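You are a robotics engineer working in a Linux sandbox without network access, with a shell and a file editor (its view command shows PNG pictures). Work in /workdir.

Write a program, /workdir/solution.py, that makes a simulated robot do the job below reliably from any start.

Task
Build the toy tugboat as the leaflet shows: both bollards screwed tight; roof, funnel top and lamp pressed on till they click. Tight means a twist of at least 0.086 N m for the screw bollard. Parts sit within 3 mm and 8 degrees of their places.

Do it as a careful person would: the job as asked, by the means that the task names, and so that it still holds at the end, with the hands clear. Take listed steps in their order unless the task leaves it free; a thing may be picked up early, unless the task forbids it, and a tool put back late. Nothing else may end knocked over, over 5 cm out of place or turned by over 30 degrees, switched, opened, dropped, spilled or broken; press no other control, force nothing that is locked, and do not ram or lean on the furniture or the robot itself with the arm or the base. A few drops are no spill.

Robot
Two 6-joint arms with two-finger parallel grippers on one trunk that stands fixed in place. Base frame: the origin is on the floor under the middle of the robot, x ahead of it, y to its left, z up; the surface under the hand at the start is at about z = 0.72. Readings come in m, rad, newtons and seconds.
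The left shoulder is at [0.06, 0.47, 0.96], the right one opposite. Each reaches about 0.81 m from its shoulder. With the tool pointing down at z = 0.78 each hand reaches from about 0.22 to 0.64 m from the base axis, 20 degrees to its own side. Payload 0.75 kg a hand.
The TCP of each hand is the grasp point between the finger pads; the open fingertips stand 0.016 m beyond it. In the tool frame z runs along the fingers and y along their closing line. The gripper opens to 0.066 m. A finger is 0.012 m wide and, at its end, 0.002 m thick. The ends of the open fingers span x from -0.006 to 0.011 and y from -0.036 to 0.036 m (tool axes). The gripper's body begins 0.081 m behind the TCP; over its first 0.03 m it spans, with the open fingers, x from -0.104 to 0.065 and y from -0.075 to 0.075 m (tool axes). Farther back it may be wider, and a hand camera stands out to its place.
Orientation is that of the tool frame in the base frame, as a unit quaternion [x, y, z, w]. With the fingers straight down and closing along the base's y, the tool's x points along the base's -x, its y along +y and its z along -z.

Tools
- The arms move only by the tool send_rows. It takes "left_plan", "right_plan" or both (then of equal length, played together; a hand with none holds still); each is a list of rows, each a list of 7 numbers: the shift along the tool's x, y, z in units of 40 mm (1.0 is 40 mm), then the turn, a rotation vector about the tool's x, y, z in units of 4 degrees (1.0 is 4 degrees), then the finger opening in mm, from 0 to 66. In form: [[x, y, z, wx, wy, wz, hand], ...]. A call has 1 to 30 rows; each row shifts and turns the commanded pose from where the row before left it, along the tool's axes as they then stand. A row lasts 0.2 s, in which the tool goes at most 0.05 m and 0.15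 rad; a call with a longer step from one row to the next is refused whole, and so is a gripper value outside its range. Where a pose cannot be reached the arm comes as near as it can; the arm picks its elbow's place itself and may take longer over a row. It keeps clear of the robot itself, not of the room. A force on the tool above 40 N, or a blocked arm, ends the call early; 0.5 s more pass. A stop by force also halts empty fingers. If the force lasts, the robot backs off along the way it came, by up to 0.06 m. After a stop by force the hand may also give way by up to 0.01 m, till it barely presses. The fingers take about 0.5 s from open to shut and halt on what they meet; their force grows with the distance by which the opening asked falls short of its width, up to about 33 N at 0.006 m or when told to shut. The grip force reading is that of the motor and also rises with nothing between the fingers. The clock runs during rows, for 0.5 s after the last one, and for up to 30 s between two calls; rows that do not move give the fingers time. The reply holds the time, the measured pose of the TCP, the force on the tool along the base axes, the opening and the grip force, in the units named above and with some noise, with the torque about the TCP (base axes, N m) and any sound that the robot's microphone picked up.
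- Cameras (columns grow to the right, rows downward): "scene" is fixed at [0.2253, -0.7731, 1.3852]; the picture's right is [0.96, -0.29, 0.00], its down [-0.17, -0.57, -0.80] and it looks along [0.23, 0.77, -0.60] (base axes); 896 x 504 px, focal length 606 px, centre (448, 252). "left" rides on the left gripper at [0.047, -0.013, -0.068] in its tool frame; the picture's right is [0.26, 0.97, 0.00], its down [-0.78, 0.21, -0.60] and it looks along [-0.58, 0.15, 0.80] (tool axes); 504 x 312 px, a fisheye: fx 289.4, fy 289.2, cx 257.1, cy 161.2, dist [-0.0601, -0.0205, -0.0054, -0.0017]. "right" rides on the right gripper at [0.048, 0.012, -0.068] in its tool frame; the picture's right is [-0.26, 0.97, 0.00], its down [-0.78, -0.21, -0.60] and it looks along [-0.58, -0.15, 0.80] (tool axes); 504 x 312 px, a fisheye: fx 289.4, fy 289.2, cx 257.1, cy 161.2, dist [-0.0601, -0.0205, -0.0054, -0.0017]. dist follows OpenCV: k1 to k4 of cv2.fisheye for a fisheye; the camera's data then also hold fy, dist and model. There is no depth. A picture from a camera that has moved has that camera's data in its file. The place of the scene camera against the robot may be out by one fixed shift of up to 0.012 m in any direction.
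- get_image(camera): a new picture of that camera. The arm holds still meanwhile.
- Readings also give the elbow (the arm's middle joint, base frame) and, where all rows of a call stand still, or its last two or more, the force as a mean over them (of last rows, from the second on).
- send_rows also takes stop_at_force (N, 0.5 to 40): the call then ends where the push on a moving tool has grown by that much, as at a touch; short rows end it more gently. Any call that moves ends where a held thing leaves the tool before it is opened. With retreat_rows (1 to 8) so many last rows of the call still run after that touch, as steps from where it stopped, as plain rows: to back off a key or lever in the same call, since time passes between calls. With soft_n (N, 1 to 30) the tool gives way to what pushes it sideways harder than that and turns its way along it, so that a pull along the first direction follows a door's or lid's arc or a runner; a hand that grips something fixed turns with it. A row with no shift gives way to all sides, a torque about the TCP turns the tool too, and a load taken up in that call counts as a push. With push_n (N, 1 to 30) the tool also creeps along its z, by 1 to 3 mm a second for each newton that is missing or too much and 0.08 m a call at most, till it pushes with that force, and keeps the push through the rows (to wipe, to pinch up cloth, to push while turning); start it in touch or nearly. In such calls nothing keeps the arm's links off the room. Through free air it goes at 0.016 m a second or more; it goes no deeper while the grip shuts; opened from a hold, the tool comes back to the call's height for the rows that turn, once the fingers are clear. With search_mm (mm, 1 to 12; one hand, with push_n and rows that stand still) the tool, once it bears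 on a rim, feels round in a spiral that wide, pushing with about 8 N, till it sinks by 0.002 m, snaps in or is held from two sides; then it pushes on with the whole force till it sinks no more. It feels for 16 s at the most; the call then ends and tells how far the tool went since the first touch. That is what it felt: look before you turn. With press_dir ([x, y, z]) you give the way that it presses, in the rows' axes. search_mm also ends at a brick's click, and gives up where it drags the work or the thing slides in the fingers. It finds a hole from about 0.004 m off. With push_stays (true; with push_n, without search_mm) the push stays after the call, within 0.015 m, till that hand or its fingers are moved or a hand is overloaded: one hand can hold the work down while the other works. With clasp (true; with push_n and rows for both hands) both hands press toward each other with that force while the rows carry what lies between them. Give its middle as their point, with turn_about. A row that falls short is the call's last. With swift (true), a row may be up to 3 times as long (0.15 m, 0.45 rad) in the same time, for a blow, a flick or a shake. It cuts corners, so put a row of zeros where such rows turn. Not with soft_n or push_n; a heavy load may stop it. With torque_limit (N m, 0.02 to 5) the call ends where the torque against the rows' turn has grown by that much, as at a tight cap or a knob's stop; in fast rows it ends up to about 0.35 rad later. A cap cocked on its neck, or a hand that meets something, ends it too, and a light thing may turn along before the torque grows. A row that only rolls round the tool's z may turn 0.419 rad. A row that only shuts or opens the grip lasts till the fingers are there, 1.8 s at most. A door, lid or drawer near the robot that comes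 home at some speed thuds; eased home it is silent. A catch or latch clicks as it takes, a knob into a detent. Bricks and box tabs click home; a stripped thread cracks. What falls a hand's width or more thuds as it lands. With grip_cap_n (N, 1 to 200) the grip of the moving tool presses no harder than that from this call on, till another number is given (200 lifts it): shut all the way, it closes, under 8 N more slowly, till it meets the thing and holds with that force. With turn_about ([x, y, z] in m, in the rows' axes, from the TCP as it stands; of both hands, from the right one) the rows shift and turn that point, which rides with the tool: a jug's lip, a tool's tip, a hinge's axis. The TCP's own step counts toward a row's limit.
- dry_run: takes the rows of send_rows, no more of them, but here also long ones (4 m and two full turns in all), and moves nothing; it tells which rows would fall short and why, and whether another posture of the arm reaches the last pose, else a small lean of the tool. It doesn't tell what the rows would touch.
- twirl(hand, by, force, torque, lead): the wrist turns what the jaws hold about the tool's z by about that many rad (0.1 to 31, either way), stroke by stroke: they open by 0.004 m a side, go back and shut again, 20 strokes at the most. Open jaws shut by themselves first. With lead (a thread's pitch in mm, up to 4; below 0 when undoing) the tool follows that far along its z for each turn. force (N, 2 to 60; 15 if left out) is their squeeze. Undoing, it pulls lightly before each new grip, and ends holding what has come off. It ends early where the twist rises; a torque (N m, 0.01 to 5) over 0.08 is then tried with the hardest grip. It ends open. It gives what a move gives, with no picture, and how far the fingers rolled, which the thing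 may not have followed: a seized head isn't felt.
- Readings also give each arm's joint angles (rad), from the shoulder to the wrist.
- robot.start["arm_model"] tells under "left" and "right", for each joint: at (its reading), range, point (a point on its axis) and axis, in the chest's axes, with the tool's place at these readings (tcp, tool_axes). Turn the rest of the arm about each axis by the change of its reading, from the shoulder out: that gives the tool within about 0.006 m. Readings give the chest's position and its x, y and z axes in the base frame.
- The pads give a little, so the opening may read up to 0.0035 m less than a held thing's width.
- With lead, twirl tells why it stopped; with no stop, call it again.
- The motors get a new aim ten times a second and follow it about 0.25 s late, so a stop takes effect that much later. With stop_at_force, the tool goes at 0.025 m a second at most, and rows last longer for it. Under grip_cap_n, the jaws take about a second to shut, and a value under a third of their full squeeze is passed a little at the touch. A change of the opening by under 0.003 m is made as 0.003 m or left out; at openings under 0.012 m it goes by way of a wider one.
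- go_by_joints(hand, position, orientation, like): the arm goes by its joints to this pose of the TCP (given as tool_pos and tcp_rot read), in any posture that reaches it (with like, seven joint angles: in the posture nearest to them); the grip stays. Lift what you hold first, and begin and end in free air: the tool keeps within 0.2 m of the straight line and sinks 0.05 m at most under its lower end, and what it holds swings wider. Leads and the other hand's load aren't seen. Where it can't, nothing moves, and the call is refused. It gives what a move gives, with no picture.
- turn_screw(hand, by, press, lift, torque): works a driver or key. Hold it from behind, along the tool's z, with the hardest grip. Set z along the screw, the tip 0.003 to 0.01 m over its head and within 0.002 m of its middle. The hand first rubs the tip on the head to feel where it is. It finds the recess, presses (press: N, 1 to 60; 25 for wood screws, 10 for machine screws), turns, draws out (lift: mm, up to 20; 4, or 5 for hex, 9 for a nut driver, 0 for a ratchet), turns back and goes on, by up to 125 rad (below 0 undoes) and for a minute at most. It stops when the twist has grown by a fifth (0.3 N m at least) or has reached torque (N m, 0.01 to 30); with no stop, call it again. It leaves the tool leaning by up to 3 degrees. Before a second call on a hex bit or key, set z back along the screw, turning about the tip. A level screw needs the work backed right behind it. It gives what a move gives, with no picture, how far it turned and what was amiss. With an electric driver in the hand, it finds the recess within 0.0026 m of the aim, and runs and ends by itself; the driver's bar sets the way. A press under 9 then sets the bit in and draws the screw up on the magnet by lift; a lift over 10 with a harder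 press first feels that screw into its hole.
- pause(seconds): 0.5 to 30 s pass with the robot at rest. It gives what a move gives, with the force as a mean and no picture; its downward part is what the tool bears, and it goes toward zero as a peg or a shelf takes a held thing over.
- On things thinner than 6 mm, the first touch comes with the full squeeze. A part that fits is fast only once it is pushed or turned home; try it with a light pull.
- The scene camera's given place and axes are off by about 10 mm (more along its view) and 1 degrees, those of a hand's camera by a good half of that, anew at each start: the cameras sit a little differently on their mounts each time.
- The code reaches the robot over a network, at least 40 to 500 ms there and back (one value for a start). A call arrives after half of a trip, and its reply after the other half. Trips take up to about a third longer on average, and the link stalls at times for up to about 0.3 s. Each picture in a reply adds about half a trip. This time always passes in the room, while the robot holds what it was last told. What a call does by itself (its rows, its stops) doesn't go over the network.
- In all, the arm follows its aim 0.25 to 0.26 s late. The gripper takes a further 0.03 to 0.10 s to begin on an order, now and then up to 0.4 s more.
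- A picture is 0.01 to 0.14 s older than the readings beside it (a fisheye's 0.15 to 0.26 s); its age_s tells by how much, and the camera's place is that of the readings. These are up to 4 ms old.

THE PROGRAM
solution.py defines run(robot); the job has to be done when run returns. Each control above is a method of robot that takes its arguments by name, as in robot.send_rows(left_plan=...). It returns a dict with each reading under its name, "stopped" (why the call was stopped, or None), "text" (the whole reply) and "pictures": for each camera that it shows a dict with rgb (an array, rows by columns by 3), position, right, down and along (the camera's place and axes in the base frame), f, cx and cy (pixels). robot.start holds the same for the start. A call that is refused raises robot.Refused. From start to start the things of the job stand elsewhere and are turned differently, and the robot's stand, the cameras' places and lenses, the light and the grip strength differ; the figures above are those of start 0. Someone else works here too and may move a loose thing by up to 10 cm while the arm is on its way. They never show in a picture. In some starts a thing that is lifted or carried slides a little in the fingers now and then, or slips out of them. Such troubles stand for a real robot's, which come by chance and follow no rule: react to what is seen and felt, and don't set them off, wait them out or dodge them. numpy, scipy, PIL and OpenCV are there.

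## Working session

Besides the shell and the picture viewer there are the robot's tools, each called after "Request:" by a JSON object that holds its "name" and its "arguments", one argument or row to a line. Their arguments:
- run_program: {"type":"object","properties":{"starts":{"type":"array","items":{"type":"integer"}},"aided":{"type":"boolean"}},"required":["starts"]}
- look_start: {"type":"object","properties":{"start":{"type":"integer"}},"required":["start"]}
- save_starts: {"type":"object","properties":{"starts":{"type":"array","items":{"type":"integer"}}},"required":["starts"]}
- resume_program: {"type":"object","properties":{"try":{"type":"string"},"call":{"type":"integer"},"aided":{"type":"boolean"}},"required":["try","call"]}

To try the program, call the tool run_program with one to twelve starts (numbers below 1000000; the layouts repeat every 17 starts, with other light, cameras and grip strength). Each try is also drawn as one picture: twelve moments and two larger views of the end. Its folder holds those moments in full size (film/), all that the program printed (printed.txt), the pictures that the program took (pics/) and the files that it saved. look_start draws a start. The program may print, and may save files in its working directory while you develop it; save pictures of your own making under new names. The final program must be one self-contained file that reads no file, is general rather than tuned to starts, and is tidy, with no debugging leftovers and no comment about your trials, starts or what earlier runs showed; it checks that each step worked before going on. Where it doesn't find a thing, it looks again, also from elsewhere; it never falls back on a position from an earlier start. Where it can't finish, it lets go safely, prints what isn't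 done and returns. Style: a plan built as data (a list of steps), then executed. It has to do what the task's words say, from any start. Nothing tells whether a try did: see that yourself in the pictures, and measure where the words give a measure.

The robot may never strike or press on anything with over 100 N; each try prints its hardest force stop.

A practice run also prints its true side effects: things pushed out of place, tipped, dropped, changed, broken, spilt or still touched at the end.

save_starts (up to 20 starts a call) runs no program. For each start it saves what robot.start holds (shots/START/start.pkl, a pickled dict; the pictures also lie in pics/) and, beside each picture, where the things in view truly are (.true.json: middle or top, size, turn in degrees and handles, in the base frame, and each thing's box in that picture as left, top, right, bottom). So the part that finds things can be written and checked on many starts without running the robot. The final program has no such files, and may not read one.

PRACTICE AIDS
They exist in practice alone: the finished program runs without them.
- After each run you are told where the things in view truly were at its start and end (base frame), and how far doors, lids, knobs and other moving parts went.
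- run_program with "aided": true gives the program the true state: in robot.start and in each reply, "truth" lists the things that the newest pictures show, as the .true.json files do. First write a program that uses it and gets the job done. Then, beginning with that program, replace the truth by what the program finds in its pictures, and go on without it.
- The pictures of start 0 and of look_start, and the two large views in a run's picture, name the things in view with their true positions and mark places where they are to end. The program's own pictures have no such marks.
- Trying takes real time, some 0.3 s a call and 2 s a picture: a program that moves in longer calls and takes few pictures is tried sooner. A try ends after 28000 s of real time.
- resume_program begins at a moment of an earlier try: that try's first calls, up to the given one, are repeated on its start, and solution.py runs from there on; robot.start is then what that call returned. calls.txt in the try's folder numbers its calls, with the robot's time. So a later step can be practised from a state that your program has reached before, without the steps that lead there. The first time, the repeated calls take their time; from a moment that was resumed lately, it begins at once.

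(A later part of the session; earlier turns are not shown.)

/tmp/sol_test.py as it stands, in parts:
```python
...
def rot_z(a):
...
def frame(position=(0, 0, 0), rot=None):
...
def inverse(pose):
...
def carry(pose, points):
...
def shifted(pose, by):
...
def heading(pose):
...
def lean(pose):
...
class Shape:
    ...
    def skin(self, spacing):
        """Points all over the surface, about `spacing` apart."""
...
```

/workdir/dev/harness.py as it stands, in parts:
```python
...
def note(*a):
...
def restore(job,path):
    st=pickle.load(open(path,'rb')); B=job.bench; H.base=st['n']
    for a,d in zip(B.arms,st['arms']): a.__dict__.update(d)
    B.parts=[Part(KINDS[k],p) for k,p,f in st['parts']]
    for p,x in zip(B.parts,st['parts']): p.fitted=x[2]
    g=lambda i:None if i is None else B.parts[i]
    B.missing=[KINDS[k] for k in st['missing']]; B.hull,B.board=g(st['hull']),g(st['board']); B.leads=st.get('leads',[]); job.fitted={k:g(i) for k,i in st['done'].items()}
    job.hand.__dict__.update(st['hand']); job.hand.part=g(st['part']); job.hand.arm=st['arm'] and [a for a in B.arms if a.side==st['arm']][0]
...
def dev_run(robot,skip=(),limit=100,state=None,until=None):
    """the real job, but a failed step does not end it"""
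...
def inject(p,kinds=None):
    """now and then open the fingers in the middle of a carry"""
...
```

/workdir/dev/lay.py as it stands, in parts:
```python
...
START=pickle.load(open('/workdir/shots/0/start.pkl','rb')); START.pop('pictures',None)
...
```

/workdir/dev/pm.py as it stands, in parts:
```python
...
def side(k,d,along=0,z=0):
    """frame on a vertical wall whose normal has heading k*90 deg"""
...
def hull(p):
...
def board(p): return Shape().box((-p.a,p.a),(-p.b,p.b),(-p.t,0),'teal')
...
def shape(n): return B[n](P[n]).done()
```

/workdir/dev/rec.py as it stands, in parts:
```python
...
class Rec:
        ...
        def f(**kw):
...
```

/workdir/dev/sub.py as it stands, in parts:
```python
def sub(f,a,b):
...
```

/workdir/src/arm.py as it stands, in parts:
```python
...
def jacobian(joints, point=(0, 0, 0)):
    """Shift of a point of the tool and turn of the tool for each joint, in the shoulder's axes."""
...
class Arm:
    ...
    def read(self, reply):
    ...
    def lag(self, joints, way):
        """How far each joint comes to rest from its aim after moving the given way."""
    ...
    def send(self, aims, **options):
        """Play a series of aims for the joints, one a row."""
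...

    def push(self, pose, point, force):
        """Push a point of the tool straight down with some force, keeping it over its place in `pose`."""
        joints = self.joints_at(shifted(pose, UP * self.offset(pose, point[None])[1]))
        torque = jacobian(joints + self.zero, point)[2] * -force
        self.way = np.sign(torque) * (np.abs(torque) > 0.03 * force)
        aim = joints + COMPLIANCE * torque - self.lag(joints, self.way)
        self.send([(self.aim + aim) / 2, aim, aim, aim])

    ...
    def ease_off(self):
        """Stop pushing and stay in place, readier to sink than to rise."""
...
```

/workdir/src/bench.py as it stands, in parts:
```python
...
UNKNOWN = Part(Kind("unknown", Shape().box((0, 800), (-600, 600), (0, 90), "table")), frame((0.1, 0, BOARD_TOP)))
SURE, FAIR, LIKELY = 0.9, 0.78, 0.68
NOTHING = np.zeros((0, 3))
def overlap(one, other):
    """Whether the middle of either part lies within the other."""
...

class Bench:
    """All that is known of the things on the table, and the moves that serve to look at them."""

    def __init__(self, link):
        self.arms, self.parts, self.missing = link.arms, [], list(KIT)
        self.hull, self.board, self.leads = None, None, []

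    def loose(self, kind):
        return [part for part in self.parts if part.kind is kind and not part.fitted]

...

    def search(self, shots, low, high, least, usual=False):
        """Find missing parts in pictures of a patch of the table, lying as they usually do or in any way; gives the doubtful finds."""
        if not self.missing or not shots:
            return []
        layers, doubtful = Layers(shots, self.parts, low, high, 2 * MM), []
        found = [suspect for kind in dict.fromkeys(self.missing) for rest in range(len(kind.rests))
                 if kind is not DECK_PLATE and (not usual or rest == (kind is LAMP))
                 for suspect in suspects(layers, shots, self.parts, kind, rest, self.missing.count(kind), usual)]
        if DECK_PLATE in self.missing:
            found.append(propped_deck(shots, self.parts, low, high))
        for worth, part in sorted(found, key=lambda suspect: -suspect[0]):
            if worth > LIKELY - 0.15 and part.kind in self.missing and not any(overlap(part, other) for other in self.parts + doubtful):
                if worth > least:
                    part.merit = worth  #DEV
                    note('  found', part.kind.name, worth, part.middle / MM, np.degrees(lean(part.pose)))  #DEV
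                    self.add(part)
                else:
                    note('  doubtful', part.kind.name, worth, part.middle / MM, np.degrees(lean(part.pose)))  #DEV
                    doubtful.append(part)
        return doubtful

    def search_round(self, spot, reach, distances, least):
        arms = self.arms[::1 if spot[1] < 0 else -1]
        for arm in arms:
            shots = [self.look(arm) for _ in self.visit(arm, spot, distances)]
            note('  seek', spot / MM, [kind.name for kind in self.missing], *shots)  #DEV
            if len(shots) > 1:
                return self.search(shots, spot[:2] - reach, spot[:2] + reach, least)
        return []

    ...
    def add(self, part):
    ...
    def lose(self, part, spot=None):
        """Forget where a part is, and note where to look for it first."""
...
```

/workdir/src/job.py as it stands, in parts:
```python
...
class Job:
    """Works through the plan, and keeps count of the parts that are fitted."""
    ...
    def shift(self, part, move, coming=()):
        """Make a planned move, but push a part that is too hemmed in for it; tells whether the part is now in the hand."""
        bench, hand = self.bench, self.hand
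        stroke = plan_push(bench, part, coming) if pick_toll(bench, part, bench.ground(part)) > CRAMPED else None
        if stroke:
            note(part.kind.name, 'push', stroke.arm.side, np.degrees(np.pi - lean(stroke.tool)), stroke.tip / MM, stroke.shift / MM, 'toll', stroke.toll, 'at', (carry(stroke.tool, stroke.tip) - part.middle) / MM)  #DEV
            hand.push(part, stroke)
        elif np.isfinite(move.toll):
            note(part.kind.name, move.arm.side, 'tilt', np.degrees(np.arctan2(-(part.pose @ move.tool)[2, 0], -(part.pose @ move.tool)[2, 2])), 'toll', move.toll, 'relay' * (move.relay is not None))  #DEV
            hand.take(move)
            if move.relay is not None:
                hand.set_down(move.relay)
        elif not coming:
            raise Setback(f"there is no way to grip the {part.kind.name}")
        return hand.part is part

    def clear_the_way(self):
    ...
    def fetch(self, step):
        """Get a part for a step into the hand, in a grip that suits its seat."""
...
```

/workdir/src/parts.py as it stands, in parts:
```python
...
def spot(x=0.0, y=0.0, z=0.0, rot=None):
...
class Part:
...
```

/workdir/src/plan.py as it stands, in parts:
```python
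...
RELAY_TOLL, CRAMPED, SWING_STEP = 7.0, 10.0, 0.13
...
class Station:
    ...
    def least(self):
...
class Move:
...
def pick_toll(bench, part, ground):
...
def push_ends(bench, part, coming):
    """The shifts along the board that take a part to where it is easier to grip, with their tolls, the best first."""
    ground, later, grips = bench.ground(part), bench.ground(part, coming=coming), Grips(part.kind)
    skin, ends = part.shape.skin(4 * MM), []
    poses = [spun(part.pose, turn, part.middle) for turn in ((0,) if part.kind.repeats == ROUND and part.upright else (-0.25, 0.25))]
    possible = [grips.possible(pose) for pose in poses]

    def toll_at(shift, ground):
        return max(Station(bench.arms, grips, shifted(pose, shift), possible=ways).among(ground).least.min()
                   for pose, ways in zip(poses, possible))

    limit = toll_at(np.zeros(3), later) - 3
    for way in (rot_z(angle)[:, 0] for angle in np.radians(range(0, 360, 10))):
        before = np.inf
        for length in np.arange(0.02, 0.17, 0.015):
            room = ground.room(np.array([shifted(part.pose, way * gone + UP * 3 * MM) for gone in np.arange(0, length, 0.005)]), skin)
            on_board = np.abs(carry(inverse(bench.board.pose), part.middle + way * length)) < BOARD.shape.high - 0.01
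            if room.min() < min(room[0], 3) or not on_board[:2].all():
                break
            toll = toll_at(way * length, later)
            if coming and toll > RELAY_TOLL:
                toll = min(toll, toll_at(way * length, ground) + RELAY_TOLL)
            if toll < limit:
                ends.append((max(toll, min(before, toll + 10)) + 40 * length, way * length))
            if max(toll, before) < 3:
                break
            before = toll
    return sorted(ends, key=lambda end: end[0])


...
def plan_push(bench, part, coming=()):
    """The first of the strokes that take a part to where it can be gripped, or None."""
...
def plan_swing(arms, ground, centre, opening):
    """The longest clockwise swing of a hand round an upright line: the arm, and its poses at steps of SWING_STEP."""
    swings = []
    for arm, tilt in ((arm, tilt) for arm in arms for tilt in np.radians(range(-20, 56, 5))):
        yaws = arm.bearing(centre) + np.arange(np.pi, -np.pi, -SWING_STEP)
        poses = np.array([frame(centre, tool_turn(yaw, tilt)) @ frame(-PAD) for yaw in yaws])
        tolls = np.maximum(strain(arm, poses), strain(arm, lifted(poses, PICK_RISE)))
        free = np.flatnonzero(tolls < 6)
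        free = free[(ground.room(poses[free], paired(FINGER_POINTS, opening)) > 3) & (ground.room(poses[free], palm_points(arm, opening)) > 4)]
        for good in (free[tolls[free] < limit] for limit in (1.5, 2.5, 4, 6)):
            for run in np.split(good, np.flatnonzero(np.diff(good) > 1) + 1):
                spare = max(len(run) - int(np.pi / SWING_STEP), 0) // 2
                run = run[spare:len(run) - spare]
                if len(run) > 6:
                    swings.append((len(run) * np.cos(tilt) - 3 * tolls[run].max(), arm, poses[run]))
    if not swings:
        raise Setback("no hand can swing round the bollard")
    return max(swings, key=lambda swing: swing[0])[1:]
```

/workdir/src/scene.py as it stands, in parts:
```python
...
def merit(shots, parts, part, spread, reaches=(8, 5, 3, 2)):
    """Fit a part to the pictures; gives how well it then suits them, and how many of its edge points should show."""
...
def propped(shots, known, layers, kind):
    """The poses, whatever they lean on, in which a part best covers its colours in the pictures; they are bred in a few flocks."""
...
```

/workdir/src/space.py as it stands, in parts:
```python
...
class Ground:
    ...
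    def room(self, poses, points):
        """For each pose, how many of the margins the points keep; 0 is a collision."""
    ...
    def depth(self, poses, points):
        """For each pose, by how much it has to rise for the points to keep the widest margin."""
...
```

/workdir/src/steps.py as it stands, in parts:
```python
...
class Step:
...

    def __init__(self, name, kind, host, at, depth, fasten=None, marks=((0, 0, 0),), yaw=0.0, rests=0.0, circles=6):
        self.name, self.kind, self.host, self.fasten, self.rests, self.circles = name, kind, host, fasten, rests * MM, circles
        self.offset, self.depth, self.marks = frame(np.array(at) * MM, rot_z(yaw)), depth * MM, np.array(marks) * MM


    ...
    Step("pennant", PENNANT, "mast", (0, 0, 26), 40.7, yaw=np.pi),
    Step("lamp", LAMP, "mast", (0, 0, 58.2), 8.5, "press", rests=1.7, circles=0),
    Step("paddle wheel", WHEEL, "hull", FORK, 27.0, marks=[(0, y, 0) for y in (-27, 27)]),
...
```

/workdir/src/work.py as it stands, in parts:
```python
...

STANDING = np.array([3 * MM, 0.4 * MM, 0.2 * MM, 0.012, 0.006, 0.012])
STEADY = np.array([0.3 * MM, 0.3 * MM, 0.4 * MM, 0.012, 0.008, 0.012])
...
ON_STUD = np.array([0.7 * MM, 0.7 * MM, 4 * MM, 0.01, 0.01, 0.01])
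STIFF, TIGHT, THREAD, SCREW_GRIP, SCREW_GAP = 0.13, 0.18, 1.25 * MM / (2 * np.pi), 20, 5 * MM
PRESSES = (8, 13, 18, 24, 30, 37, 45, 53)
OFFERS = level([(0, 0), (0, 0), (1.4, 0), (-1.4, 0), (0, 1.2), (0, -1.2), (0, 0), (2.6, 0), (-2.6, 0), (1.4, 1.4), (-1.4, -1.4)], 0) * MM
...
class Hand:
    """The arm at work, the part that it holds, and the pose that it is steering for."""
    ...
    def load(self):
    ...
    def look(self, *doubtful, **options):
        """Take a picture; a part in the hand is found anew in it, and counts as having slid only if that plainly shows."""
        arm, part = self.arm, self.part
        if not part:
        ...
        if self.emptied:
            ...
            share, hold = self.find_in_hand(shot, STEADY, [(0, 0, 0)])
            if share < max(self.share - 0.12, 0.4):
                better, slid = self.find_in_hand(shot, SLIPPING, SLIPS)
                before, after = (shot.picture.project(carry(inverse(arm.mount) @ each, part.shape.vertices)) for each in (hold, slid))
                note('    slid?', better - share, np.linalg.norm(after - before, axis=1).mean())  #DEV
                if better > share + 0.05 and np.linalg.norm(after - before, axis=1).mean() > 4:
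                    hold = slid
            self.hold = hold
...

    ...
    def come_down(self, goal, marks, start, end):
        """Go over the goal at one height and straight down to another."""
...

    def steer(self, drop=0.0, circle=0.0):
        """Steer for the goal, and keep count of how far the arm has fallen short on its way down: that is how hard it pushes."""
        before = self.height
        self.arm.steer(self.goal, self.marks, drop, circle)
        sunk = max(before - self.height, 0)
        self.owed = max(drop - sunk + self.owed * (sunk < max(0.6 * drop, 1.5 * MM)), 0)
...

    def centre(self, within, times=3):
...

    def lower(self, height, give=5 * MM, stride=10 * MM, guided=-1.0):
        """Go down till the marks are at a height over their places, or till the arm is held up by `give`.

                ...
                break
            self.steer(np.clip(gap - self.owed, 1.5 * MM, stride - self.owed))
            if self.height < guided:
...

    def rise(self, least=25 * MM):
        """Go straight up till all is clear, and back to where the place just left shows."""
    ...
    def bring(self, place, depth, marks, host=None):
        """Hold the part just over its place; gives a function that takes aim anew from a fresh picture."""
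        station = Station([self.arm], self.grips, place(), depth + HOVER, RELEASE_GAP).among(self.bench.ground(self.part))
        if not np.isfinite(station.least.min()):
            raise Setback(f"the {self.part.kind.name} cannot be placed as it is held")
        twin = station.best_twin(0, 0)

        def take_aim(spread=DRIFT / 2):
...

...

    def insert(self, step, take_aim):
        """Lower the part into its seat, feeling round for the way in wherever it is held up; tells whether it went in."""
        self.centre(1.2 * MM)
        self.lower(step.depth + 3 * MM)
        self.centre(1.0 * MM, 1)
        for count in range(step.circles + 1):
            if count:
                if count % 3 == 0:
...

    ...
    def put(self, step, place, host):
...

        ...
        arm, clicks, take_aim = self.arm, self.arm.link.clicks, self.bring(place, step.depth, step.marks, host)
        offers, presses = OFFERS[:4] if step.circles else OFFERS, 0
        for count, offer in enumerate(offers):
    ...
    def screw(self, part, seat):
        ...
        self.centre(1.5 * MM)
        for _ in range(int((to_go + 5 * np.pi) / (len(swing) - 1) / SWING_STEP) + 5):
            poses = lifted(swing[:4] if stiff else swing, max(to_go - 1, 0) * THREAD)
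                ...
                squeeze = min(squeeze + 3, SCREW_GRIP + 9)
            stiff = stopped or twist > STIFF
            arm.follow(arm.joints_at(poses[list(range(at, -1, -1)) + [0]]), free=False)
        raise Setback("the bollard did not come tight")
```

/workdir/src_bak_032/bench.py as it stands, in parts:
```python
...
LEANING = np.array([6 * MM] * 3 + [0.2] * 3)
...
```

```bash
cd /workdir/dev && cat sub.py && cat > e1.py <<'E'
from sub import *
sub('bench.py','''class Bench:
''','''def leaners(layers, shots, known, kind):
    """Places where a part of this kind may lie propped on something, each with its merit."""
    found, big = [], kind is DECK_PLATE
    for score, pose in sorted(propped(shots, known, layers, kind), key=lambda flock: -flock[0])[:4]:
        for turn in (0, np.pi)[:(score > 10) * (1 + big)]:
            part = Part(kind, pose @ frame(rot=rot_z(turn)))
            worth, count = merit(shots, known, part, LEANING * np.repeat([1 + 2 * big, 1], 3), (26, 20) * big + (14, 10, 6, 3, 2))
            found.append((worth - 0.15 - 0.2 * (count < 70), part))
    return found


class Bench:
''')
sub('bench.py','''    def search(self, shots, low, high, least, usual=False):
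        """Find missing parts in pictures of a patch of the table, lying as they usually do or in any way; gives the doubtful finds."""''',
'''    def search(self, shots, low, high, least, usual=False, fallen=False):
        """Find missing parts in pictures of a patch of the table; gives the doubtful finds.

        They lie as they usually do, or flat in any way; if they have `fallen`, they may also lie propped on something."""''')
sub('bench.py','''        if DECK_PLATE in self.missing:
            found.append(propped_deck(shots, self.parts, low, high))
        for worth, part in sorted(found, key=lambda suspect: -suspect[0]):
''','''        for kind in dict.fromkeys(self.missing if fallen else ()):
            if all(worth < PLAIN for worth, part in found if part.kind is kind):
                found += leaners(layers, shots, self.parts, kind)
        found = [(worth, part) for worth, part in found if worth > PLAIN or not any(overlap(part, ghost) for ghost in self.ghosts)]
        for worth, part in sorted(found, key=lambda suspect: -suspect[0]):
''')
sub('bench.py','spot[:2] - reach, spot[:2] + reach, least)','spot[:2] - reach, spot[:2] + reach, least, fallen=True)')
sub('bench.py','SURE, FAIR, LIKELY = 0.9, 0.78, 0.68','PLAIN, SURE, FAIR, LIKELY = 1.0, 0.9, 0.78, 0.68')
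sub('bench.py','self.hull, self.board, self.leads = None, None, []','self.hull, self.board, self.leads, self.ghosts = None, None, [], []')
sub('job.py','''        elif not coming:
            raise''','''        elif not coming:
            bench.lose(part)
            bench.ghosts.append(part)
            raise''')
# in hand
sub('work.py','STANDING = np.array([3 * MM,','STANDING = np.array([2 * MM,')
sub('work.py','''            if share < max(self.share - 0.12, 0.4):
''','''            if share < 0.7:
''')
sub('work.py','''                if better > share + 0.05 and np.linalg.norm(after - before, axis=1).mean() > 4:
''','''                plain = share < max(self.share - 0.12, 0.4) and np.linalg.norm(after - before, axis=1).mean() > 4
                if better > share + (0.05 if plain else 0.22):
''')
sub('work.py','''        if not np.isfinite(station.least.min()):
            raise''','''        if not np.isfinite(station.least.min()):
            self.arm.shunned.extend(station.tools)
            raise''')
# lamp
sub('arm.py','''    def push(self, pose, point, force):''','''    def sink(self, point, drop):
        """Lower a point of the tool by the shoulder alone, so that nothing sways; at the shoulder's height it goes straight down."""
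        shoulder = np.arange(6) == 1
        way = np.where(shoulder, 1, self.way)
        aim = self.aim + self.lag(self.joints, self.way) - self.lag(self.joints, way) - shoulder * drop / jacobian(self.joints, point)[2, 1]
        self.way = way
        self.send([(self.aim + aim) / 2, aim, aim])

    def push(self, pose, point, force):''')
sub('work.py','''    def steer(self, drop=0.0, circle=0.0):''','''    def steer(self, drop=0.0, circle=0.0, calm=False):''')
sub('work.py','''        self.arm.steer(self.goal, self.marks, drop, circle)
''','''        if calm:
            self.arm.sink(self.marks.mean(0), drop)
        else:
            self.arm.steer(self.goal, self.marks, drop, circle)
''')
sub('work.py','stride=10 * MM, guided=-1.0):','stride=10 * MM, guided=-1.0, calm=False):')
sub('work.py','self.steer(np.clip(gap - self.owed, 1.5 * MM, stride - self.owed))','self.steer(np.clip(gap - self.owed, 1.5 * MM, stride - self.owed), calm=calm)')
sub('work.py','''        self.centre(1.2 * MM)
        self.lower(step.depth + 3 * MM)
        self.centre(1.0 * MM, 1)
        for count in range(step.circles + 1):
''','''        if step.wobbly:
            self.centre(0.5 * MM, 5)
            self.lower(step.rests, 4 * MM, 6 * MM, calm=True)
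        else:
            self.centre(1.2 * MM)
            self.lower(step.depth + 3 * MM)
            self.centre(1.0 * MM, 1)
        for count in range(3 if step.wobbly else 7):
''')
sub('work.py','OFFERS[:4] if step.circles else OFFERS','OFFERS if step.wobbly else OFFERS[:4]')
sub('steps.py','rests=0.0, circles=6):','rests=0.0, wobbly=False):')
sub('steps.py','self.rests, self.circles = name, kind, host, fasten, rests * MM, circles','self.rests, self.wobbly = name, kind, host, fasten, rests * MM, wobbly')
sub('steps.py','rests=1.7, circles=0','rests=1.7, wobbly=True')
# screw
sub('plan.py','len(run) * np.cos(tilt) - 3','len(run) * (1 - 1.2 * abs(tilt)) - 3')
sub('work.py','/ SWING_STEP) + 5):','/ SWING_STEP) + 10):')
sub('work.py','''            stiff = stopped or twist > STIFF
''','''            stiff = stopped or twist > (RUBBING if stiff and to_go < 0 else STIFF)
''')
sub('work.py','STIFF, TIGHT, THREAD, SCREW_GRIP, SCREW_GAP = 0.13, 0.18,','RUBBING, STIFF, TIGHT = 0.08, 0.13, 0.18\nTHREAD, SCREW_GRIP, SCREW_GAP =')
# pushes
sub('plan.py','''    limit = toll_at(np.zeros(3), later) - 3
    for way in (rot_z(angle)[:, 0] for angle in np.radians(range(0, 360, 10))):
''','''    def on_board(shift):
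        return (np.abs(carry(inverse(bench.board.pose), part.middle + shift)) < BOARD.shape.high - 0.01)[:2].all()

    limit = toll_at(np.zeros(3), later) - 3
    for count, way in enumerate(rot_z(angle)[:, 0] for angle in np.radians(range(0, 360, 10))):
''')
sub('plan.py','''            on_board = np.abs(carry(inverse(bench.board.pose), part.middle + way * length)) < BOARD.shape.high - 0.01
            if room.min() < min(room[0], 3) or not on_board[:2].all():
''','''            if room.min() < min(room[0], 3) or on_board(0) and not on_board(way * length):
''')
sub('plan.py','''            if max(toll, before) < 3:
''','''            elif np.isinf(limit) and not coming and count % 3 == 0 and 0.03 < length < 0.04:
                ends.append((100 + 100 * min(np.linalg.norm(part.middle + way * length - arm.rest_place) for arm in bench.arms), way * length))
            if max(toll, before) < 3:
''')
E
sed -n 1,20p sub.py
```

```text
def sub(f,a,b):
    s=open('/workdir/src/'+f).read(); assert s.count(a)==1,(f,a[:80],s.count(a)); open('/workdir/src/'+f,'w').write(s.replace(a,b))
def between(f,a,b,new):
    """replace from the start of a up to the start of b"""
    s=open('/workdir/src/'+f).read(); assert s.count(a)==1,(f,a,s.count(a)); i=s.index(a); j=s.index(b,i+1) if b else len(s); open('/workdir/src/'+f,'w').write(s[:i]+new+s[j:])
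def sub(f,a,b):
    s=open('/workdir/src/'+f).read(); assert s.count(a)==1,(f,a[:80],s.count(a)); open('/workdir/src/'+f,'w').write(s.replace(a,b))
def between(f,a,b,new):
    """replace from the start of a up to the start of b"""
    s=open('/workdir/src/'+f).read(); assert s.count(a)==1,(f,a,s.count(a)); i=s.index(a); j=s.index(b,i+1) if b else len(s); open('/workdir/src/'+f,'w').write(s[:i]+new+s[j:])
```

```bash
cd /workdir/dev && python3 - <<'E'
s=open('e1.py').read()
s=s[:s.index('# pushes')]
s+='''
# pushes
sub('plan.py',"""    limit = toll_at(np.zeros(3), later) - 3
""","""    def on_board(shift):
        return (np.abs(carry(inverse(bench.board.pose), part.middle + shift)) < BOARD.shape.high - 0.01)[:2].all()

    limit = toll_at(np.zeros(3), later) - 3
""")
sub('plan.py',"""            on_board = np.abs(carry(inverse(bench.board.pose), part.middle + way * length)) < BOARD.shape.high - 0.01
            if room.min() < min(room[0], 3) or not on_board[:2].all():
""","""            if room.min() < min(room[0], 3) or on_board(0) and not on_board(way * length):
""")
sub('plan.py',"""    return sorted(ends, key=lambda end: end[0])
""",\'\'\'    return sorted(ends, key=lambda end: end[0])[:8]


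def stirs(bench, part):
    """Short shifts that only serve to make a part lie otherwise, with tolls that favour open ground within easy reach."""
    shifts = np.array([rot_z(angle) @ (0.035, 0, 0) for angle in np.radians(range(0, 360, 30))])
    depths = bench.ground(part).depth(np.array([shifted(part.pose, shift) for shift in shifts]), part.shape.skin(4 * MM))
    beyond = np.min([np.abs(np.hypot(*(part.middle + shifts - arm.base[:3, 3]).T[:2]) - 0.48) for arm in bench.arms], 0)
    return sorted(zip(300 * depths + 100 * beyond, shifts), key=lambda end: end[0])
\'\'\')
sub('plan.py',\'\'\'def plan_push(bench, part, coming=()):
    """The first of the strokes that take a part to where it can be gripped, or None."""
    ground, ends, best = bench.ground(part), push_ends(bench, part, coming), (np.inf, None)
\'\'\',\'\'\'def plan_push(bench, part, ends):
    """The first of the strokes that take a part to the best of some ends, or None."""
    ground, best = bench.ground(part), (np.inf, None)
\'\'\')
sub('plan.py','in ends[:8]:','in ends:')
sub('job.py',"""        bench, hand = self.bench, self.hand
        stroke = plan_push(bench, part, coming) if pick_toll(bench, part, bench.ground(part)) > CRAMPED else None
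""","""        bench, hand, stroke = self.bench, self.hand, None
        if pick_toll(bench, part, bench.ground(part)) > CRAMPED:
            stroke = plan_push(bench, part, push_ends(bench, part, coming))
        if not (stroke or coming or np.isfinite(move.toll)) and bench.haunts(part):
            stroke = plan_push(bench, part, stirs(bench, part))
""")
sub('bench.py','worth > PLAIN or not any(overlap(part, ghost) for ghost in self.ghosts)]','worth > PLAIN or not self.haunts(part)]')
sub('bench.py',"""        self.leads = []

""",\'\'\'        self.leads = []
        for ghost in self.ghosts[::-1] * everywhere:
            if ghost.kind in self.missing:
                self.add(ghost)

    def haunts(self, part):
        """Whether a part lies where an earlier find could not be gripped, which may have been a picture on the leaflet."""
        return any(ghost.kind is part.kind and overlap(part, ghost) for ghost in self.ghosts)

\'\'\')
'''
open('e1.py','w').write(s)
E
python3 e1.py && cd /workdir/src && python3 -c "import job" && cat > /workdir/dev/t59.py <<'E'
"""planning for the fallen cabins"""
from harness import *
from lay import START,L
import glob
class Tele:
    def __init__(s,B,out): s.B,s.out,s.part=B,out,None
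    def push(s,part,k): s.out.append(f'PUSH {k.arm.side} {(k.shift*1000).round()} toll {k.toll:.1f}'); part.pose=shifted(part.pose,k.shift)
    def take(s,m):
        T=m.part.pose@m.tool; s.part=m.part; s.out.append(f'{m.arm.side[0]}{np.degrees(np.pi-lean(T)):.0f}w{m.width*1000:.0f}({m.toll:.0f})')
    def set_down(s,pose): s.part.pose=pose; s.part=None; s.out.append(f'>{np.degrees(lean(pose)):.0f}')
class R: start=START
for run,n in(('033_start46',1063),('033_start37',886)):
    J=Job(R); f=[f for f in sorted(glob.glob(f'/workdir/runs/{run}/state*.pkl')) if int(f[-8:-4])<n][-1]; restore(J,f); B=J.bench; out=[]; J.hand=Tele(B,out)
    part=B.loose(CABIN_BOX)[0]
    if '46' in run: part.pose=pickle.load(open('cab46.pkl','rb'))
    else: part.pose=[p for k,p in pickle.load(open(f'/workdir/runs/{run}/o0901.pkl' if os.path.exists(f'/workdir/runs/{run}/o0901.pkl') else sorted(glob.glob(f'/workdir/runs/{run}/o09*.pkl'))[0],'rb'))['parts'] if k=='cabin'][0]
    print(run,part.middle,np.degrees(lean(part.pose)),np.degrees(heading(part.pose)),B.hull.pose[:2,3]); B.haunts=lambda p:True; t=time.time()
    try: J.fetch([s for s in STEPS if s.name=='cabin'][0])
    except Setback as e: out.append('FAIL '+str(e))
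    print(out,time.time()-t)
E
cd /workdir/dev && python3 t59.py
```

```text
033_start46 [0.46 0.   0.8 ] 34.73285020306995 -33.75893418863247 [ 0.57 -0.03]
['l70w12(9)'] 0.46314096450805664
033_start37 [ 0.65 -0.21  0.75] 145.4053642839066 109.85239606021553 [0.51 0.02]
['PUSH right [-30. -18.   0.] toll 1.0', 'PUSH right [-38. -14.   0.] toll 0.8', 'PUSH right [-35. -20.   0.] toll 0.6', 'PUSH right [-33. -12.   0.] toll 0.0', 'r36w56(47)', '>90', 'l55w56(2)'] 64.51619219779968
```

```bash
cd /workdir && cat >> dev/harness.py <<'E'
def lamp_trials(n):
    real,done=Hand.put,[]
    def put(self,step,place,host):
        if step.wobbly and not done:
            done.append(1); take_aim=self.bring(place,step.depth,step.marks,host)
            for k in range(n):
                if k: self.arm.ease_off(); self.come_down(self.goal,self.marks,step.depth+8*MM,step.depth+8*MM); take_aim()
                self.centre(0.5*MM,5); a=(carry(self.arm.pose,self.marks)-carry(self.goal,self.marks))[0]/MM
                self.lower(step.rests+2*MM,4*MM,6*MM,calm=True)
                note('  TRIAL',self.arm.side,a,(carry(self.arm.pose,self.marks)-carry(self.goal,self.marks))[0]/MM,np.degrees(lean(host.pose)))
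            self.arm.ease_off(); self.rise()
        return real(self,step,place,host)
    Hand.put=put
E
sed -i "s/B.leads=st.get('leads',\[\]);/B.leads=st.get('leads',[]);/" dev/harness.py
cat > solution.py <<'E'
import sys; sys.path[:0]=['/workdir/dev']
from harness import *
def run(robot):
    inject({'*':0.4,'deck':0.0,'cabin':0.8,'lamp':0.25}); lamp_trials(4)
    dev_run(robot,skip=('ballast','bollard','barrel','ring','funnel','paddle'),limit=100)
E
rm -rf src_bak_033; cp -r src src_bak_033; rm -f STOP
```

```text
(no output)
```

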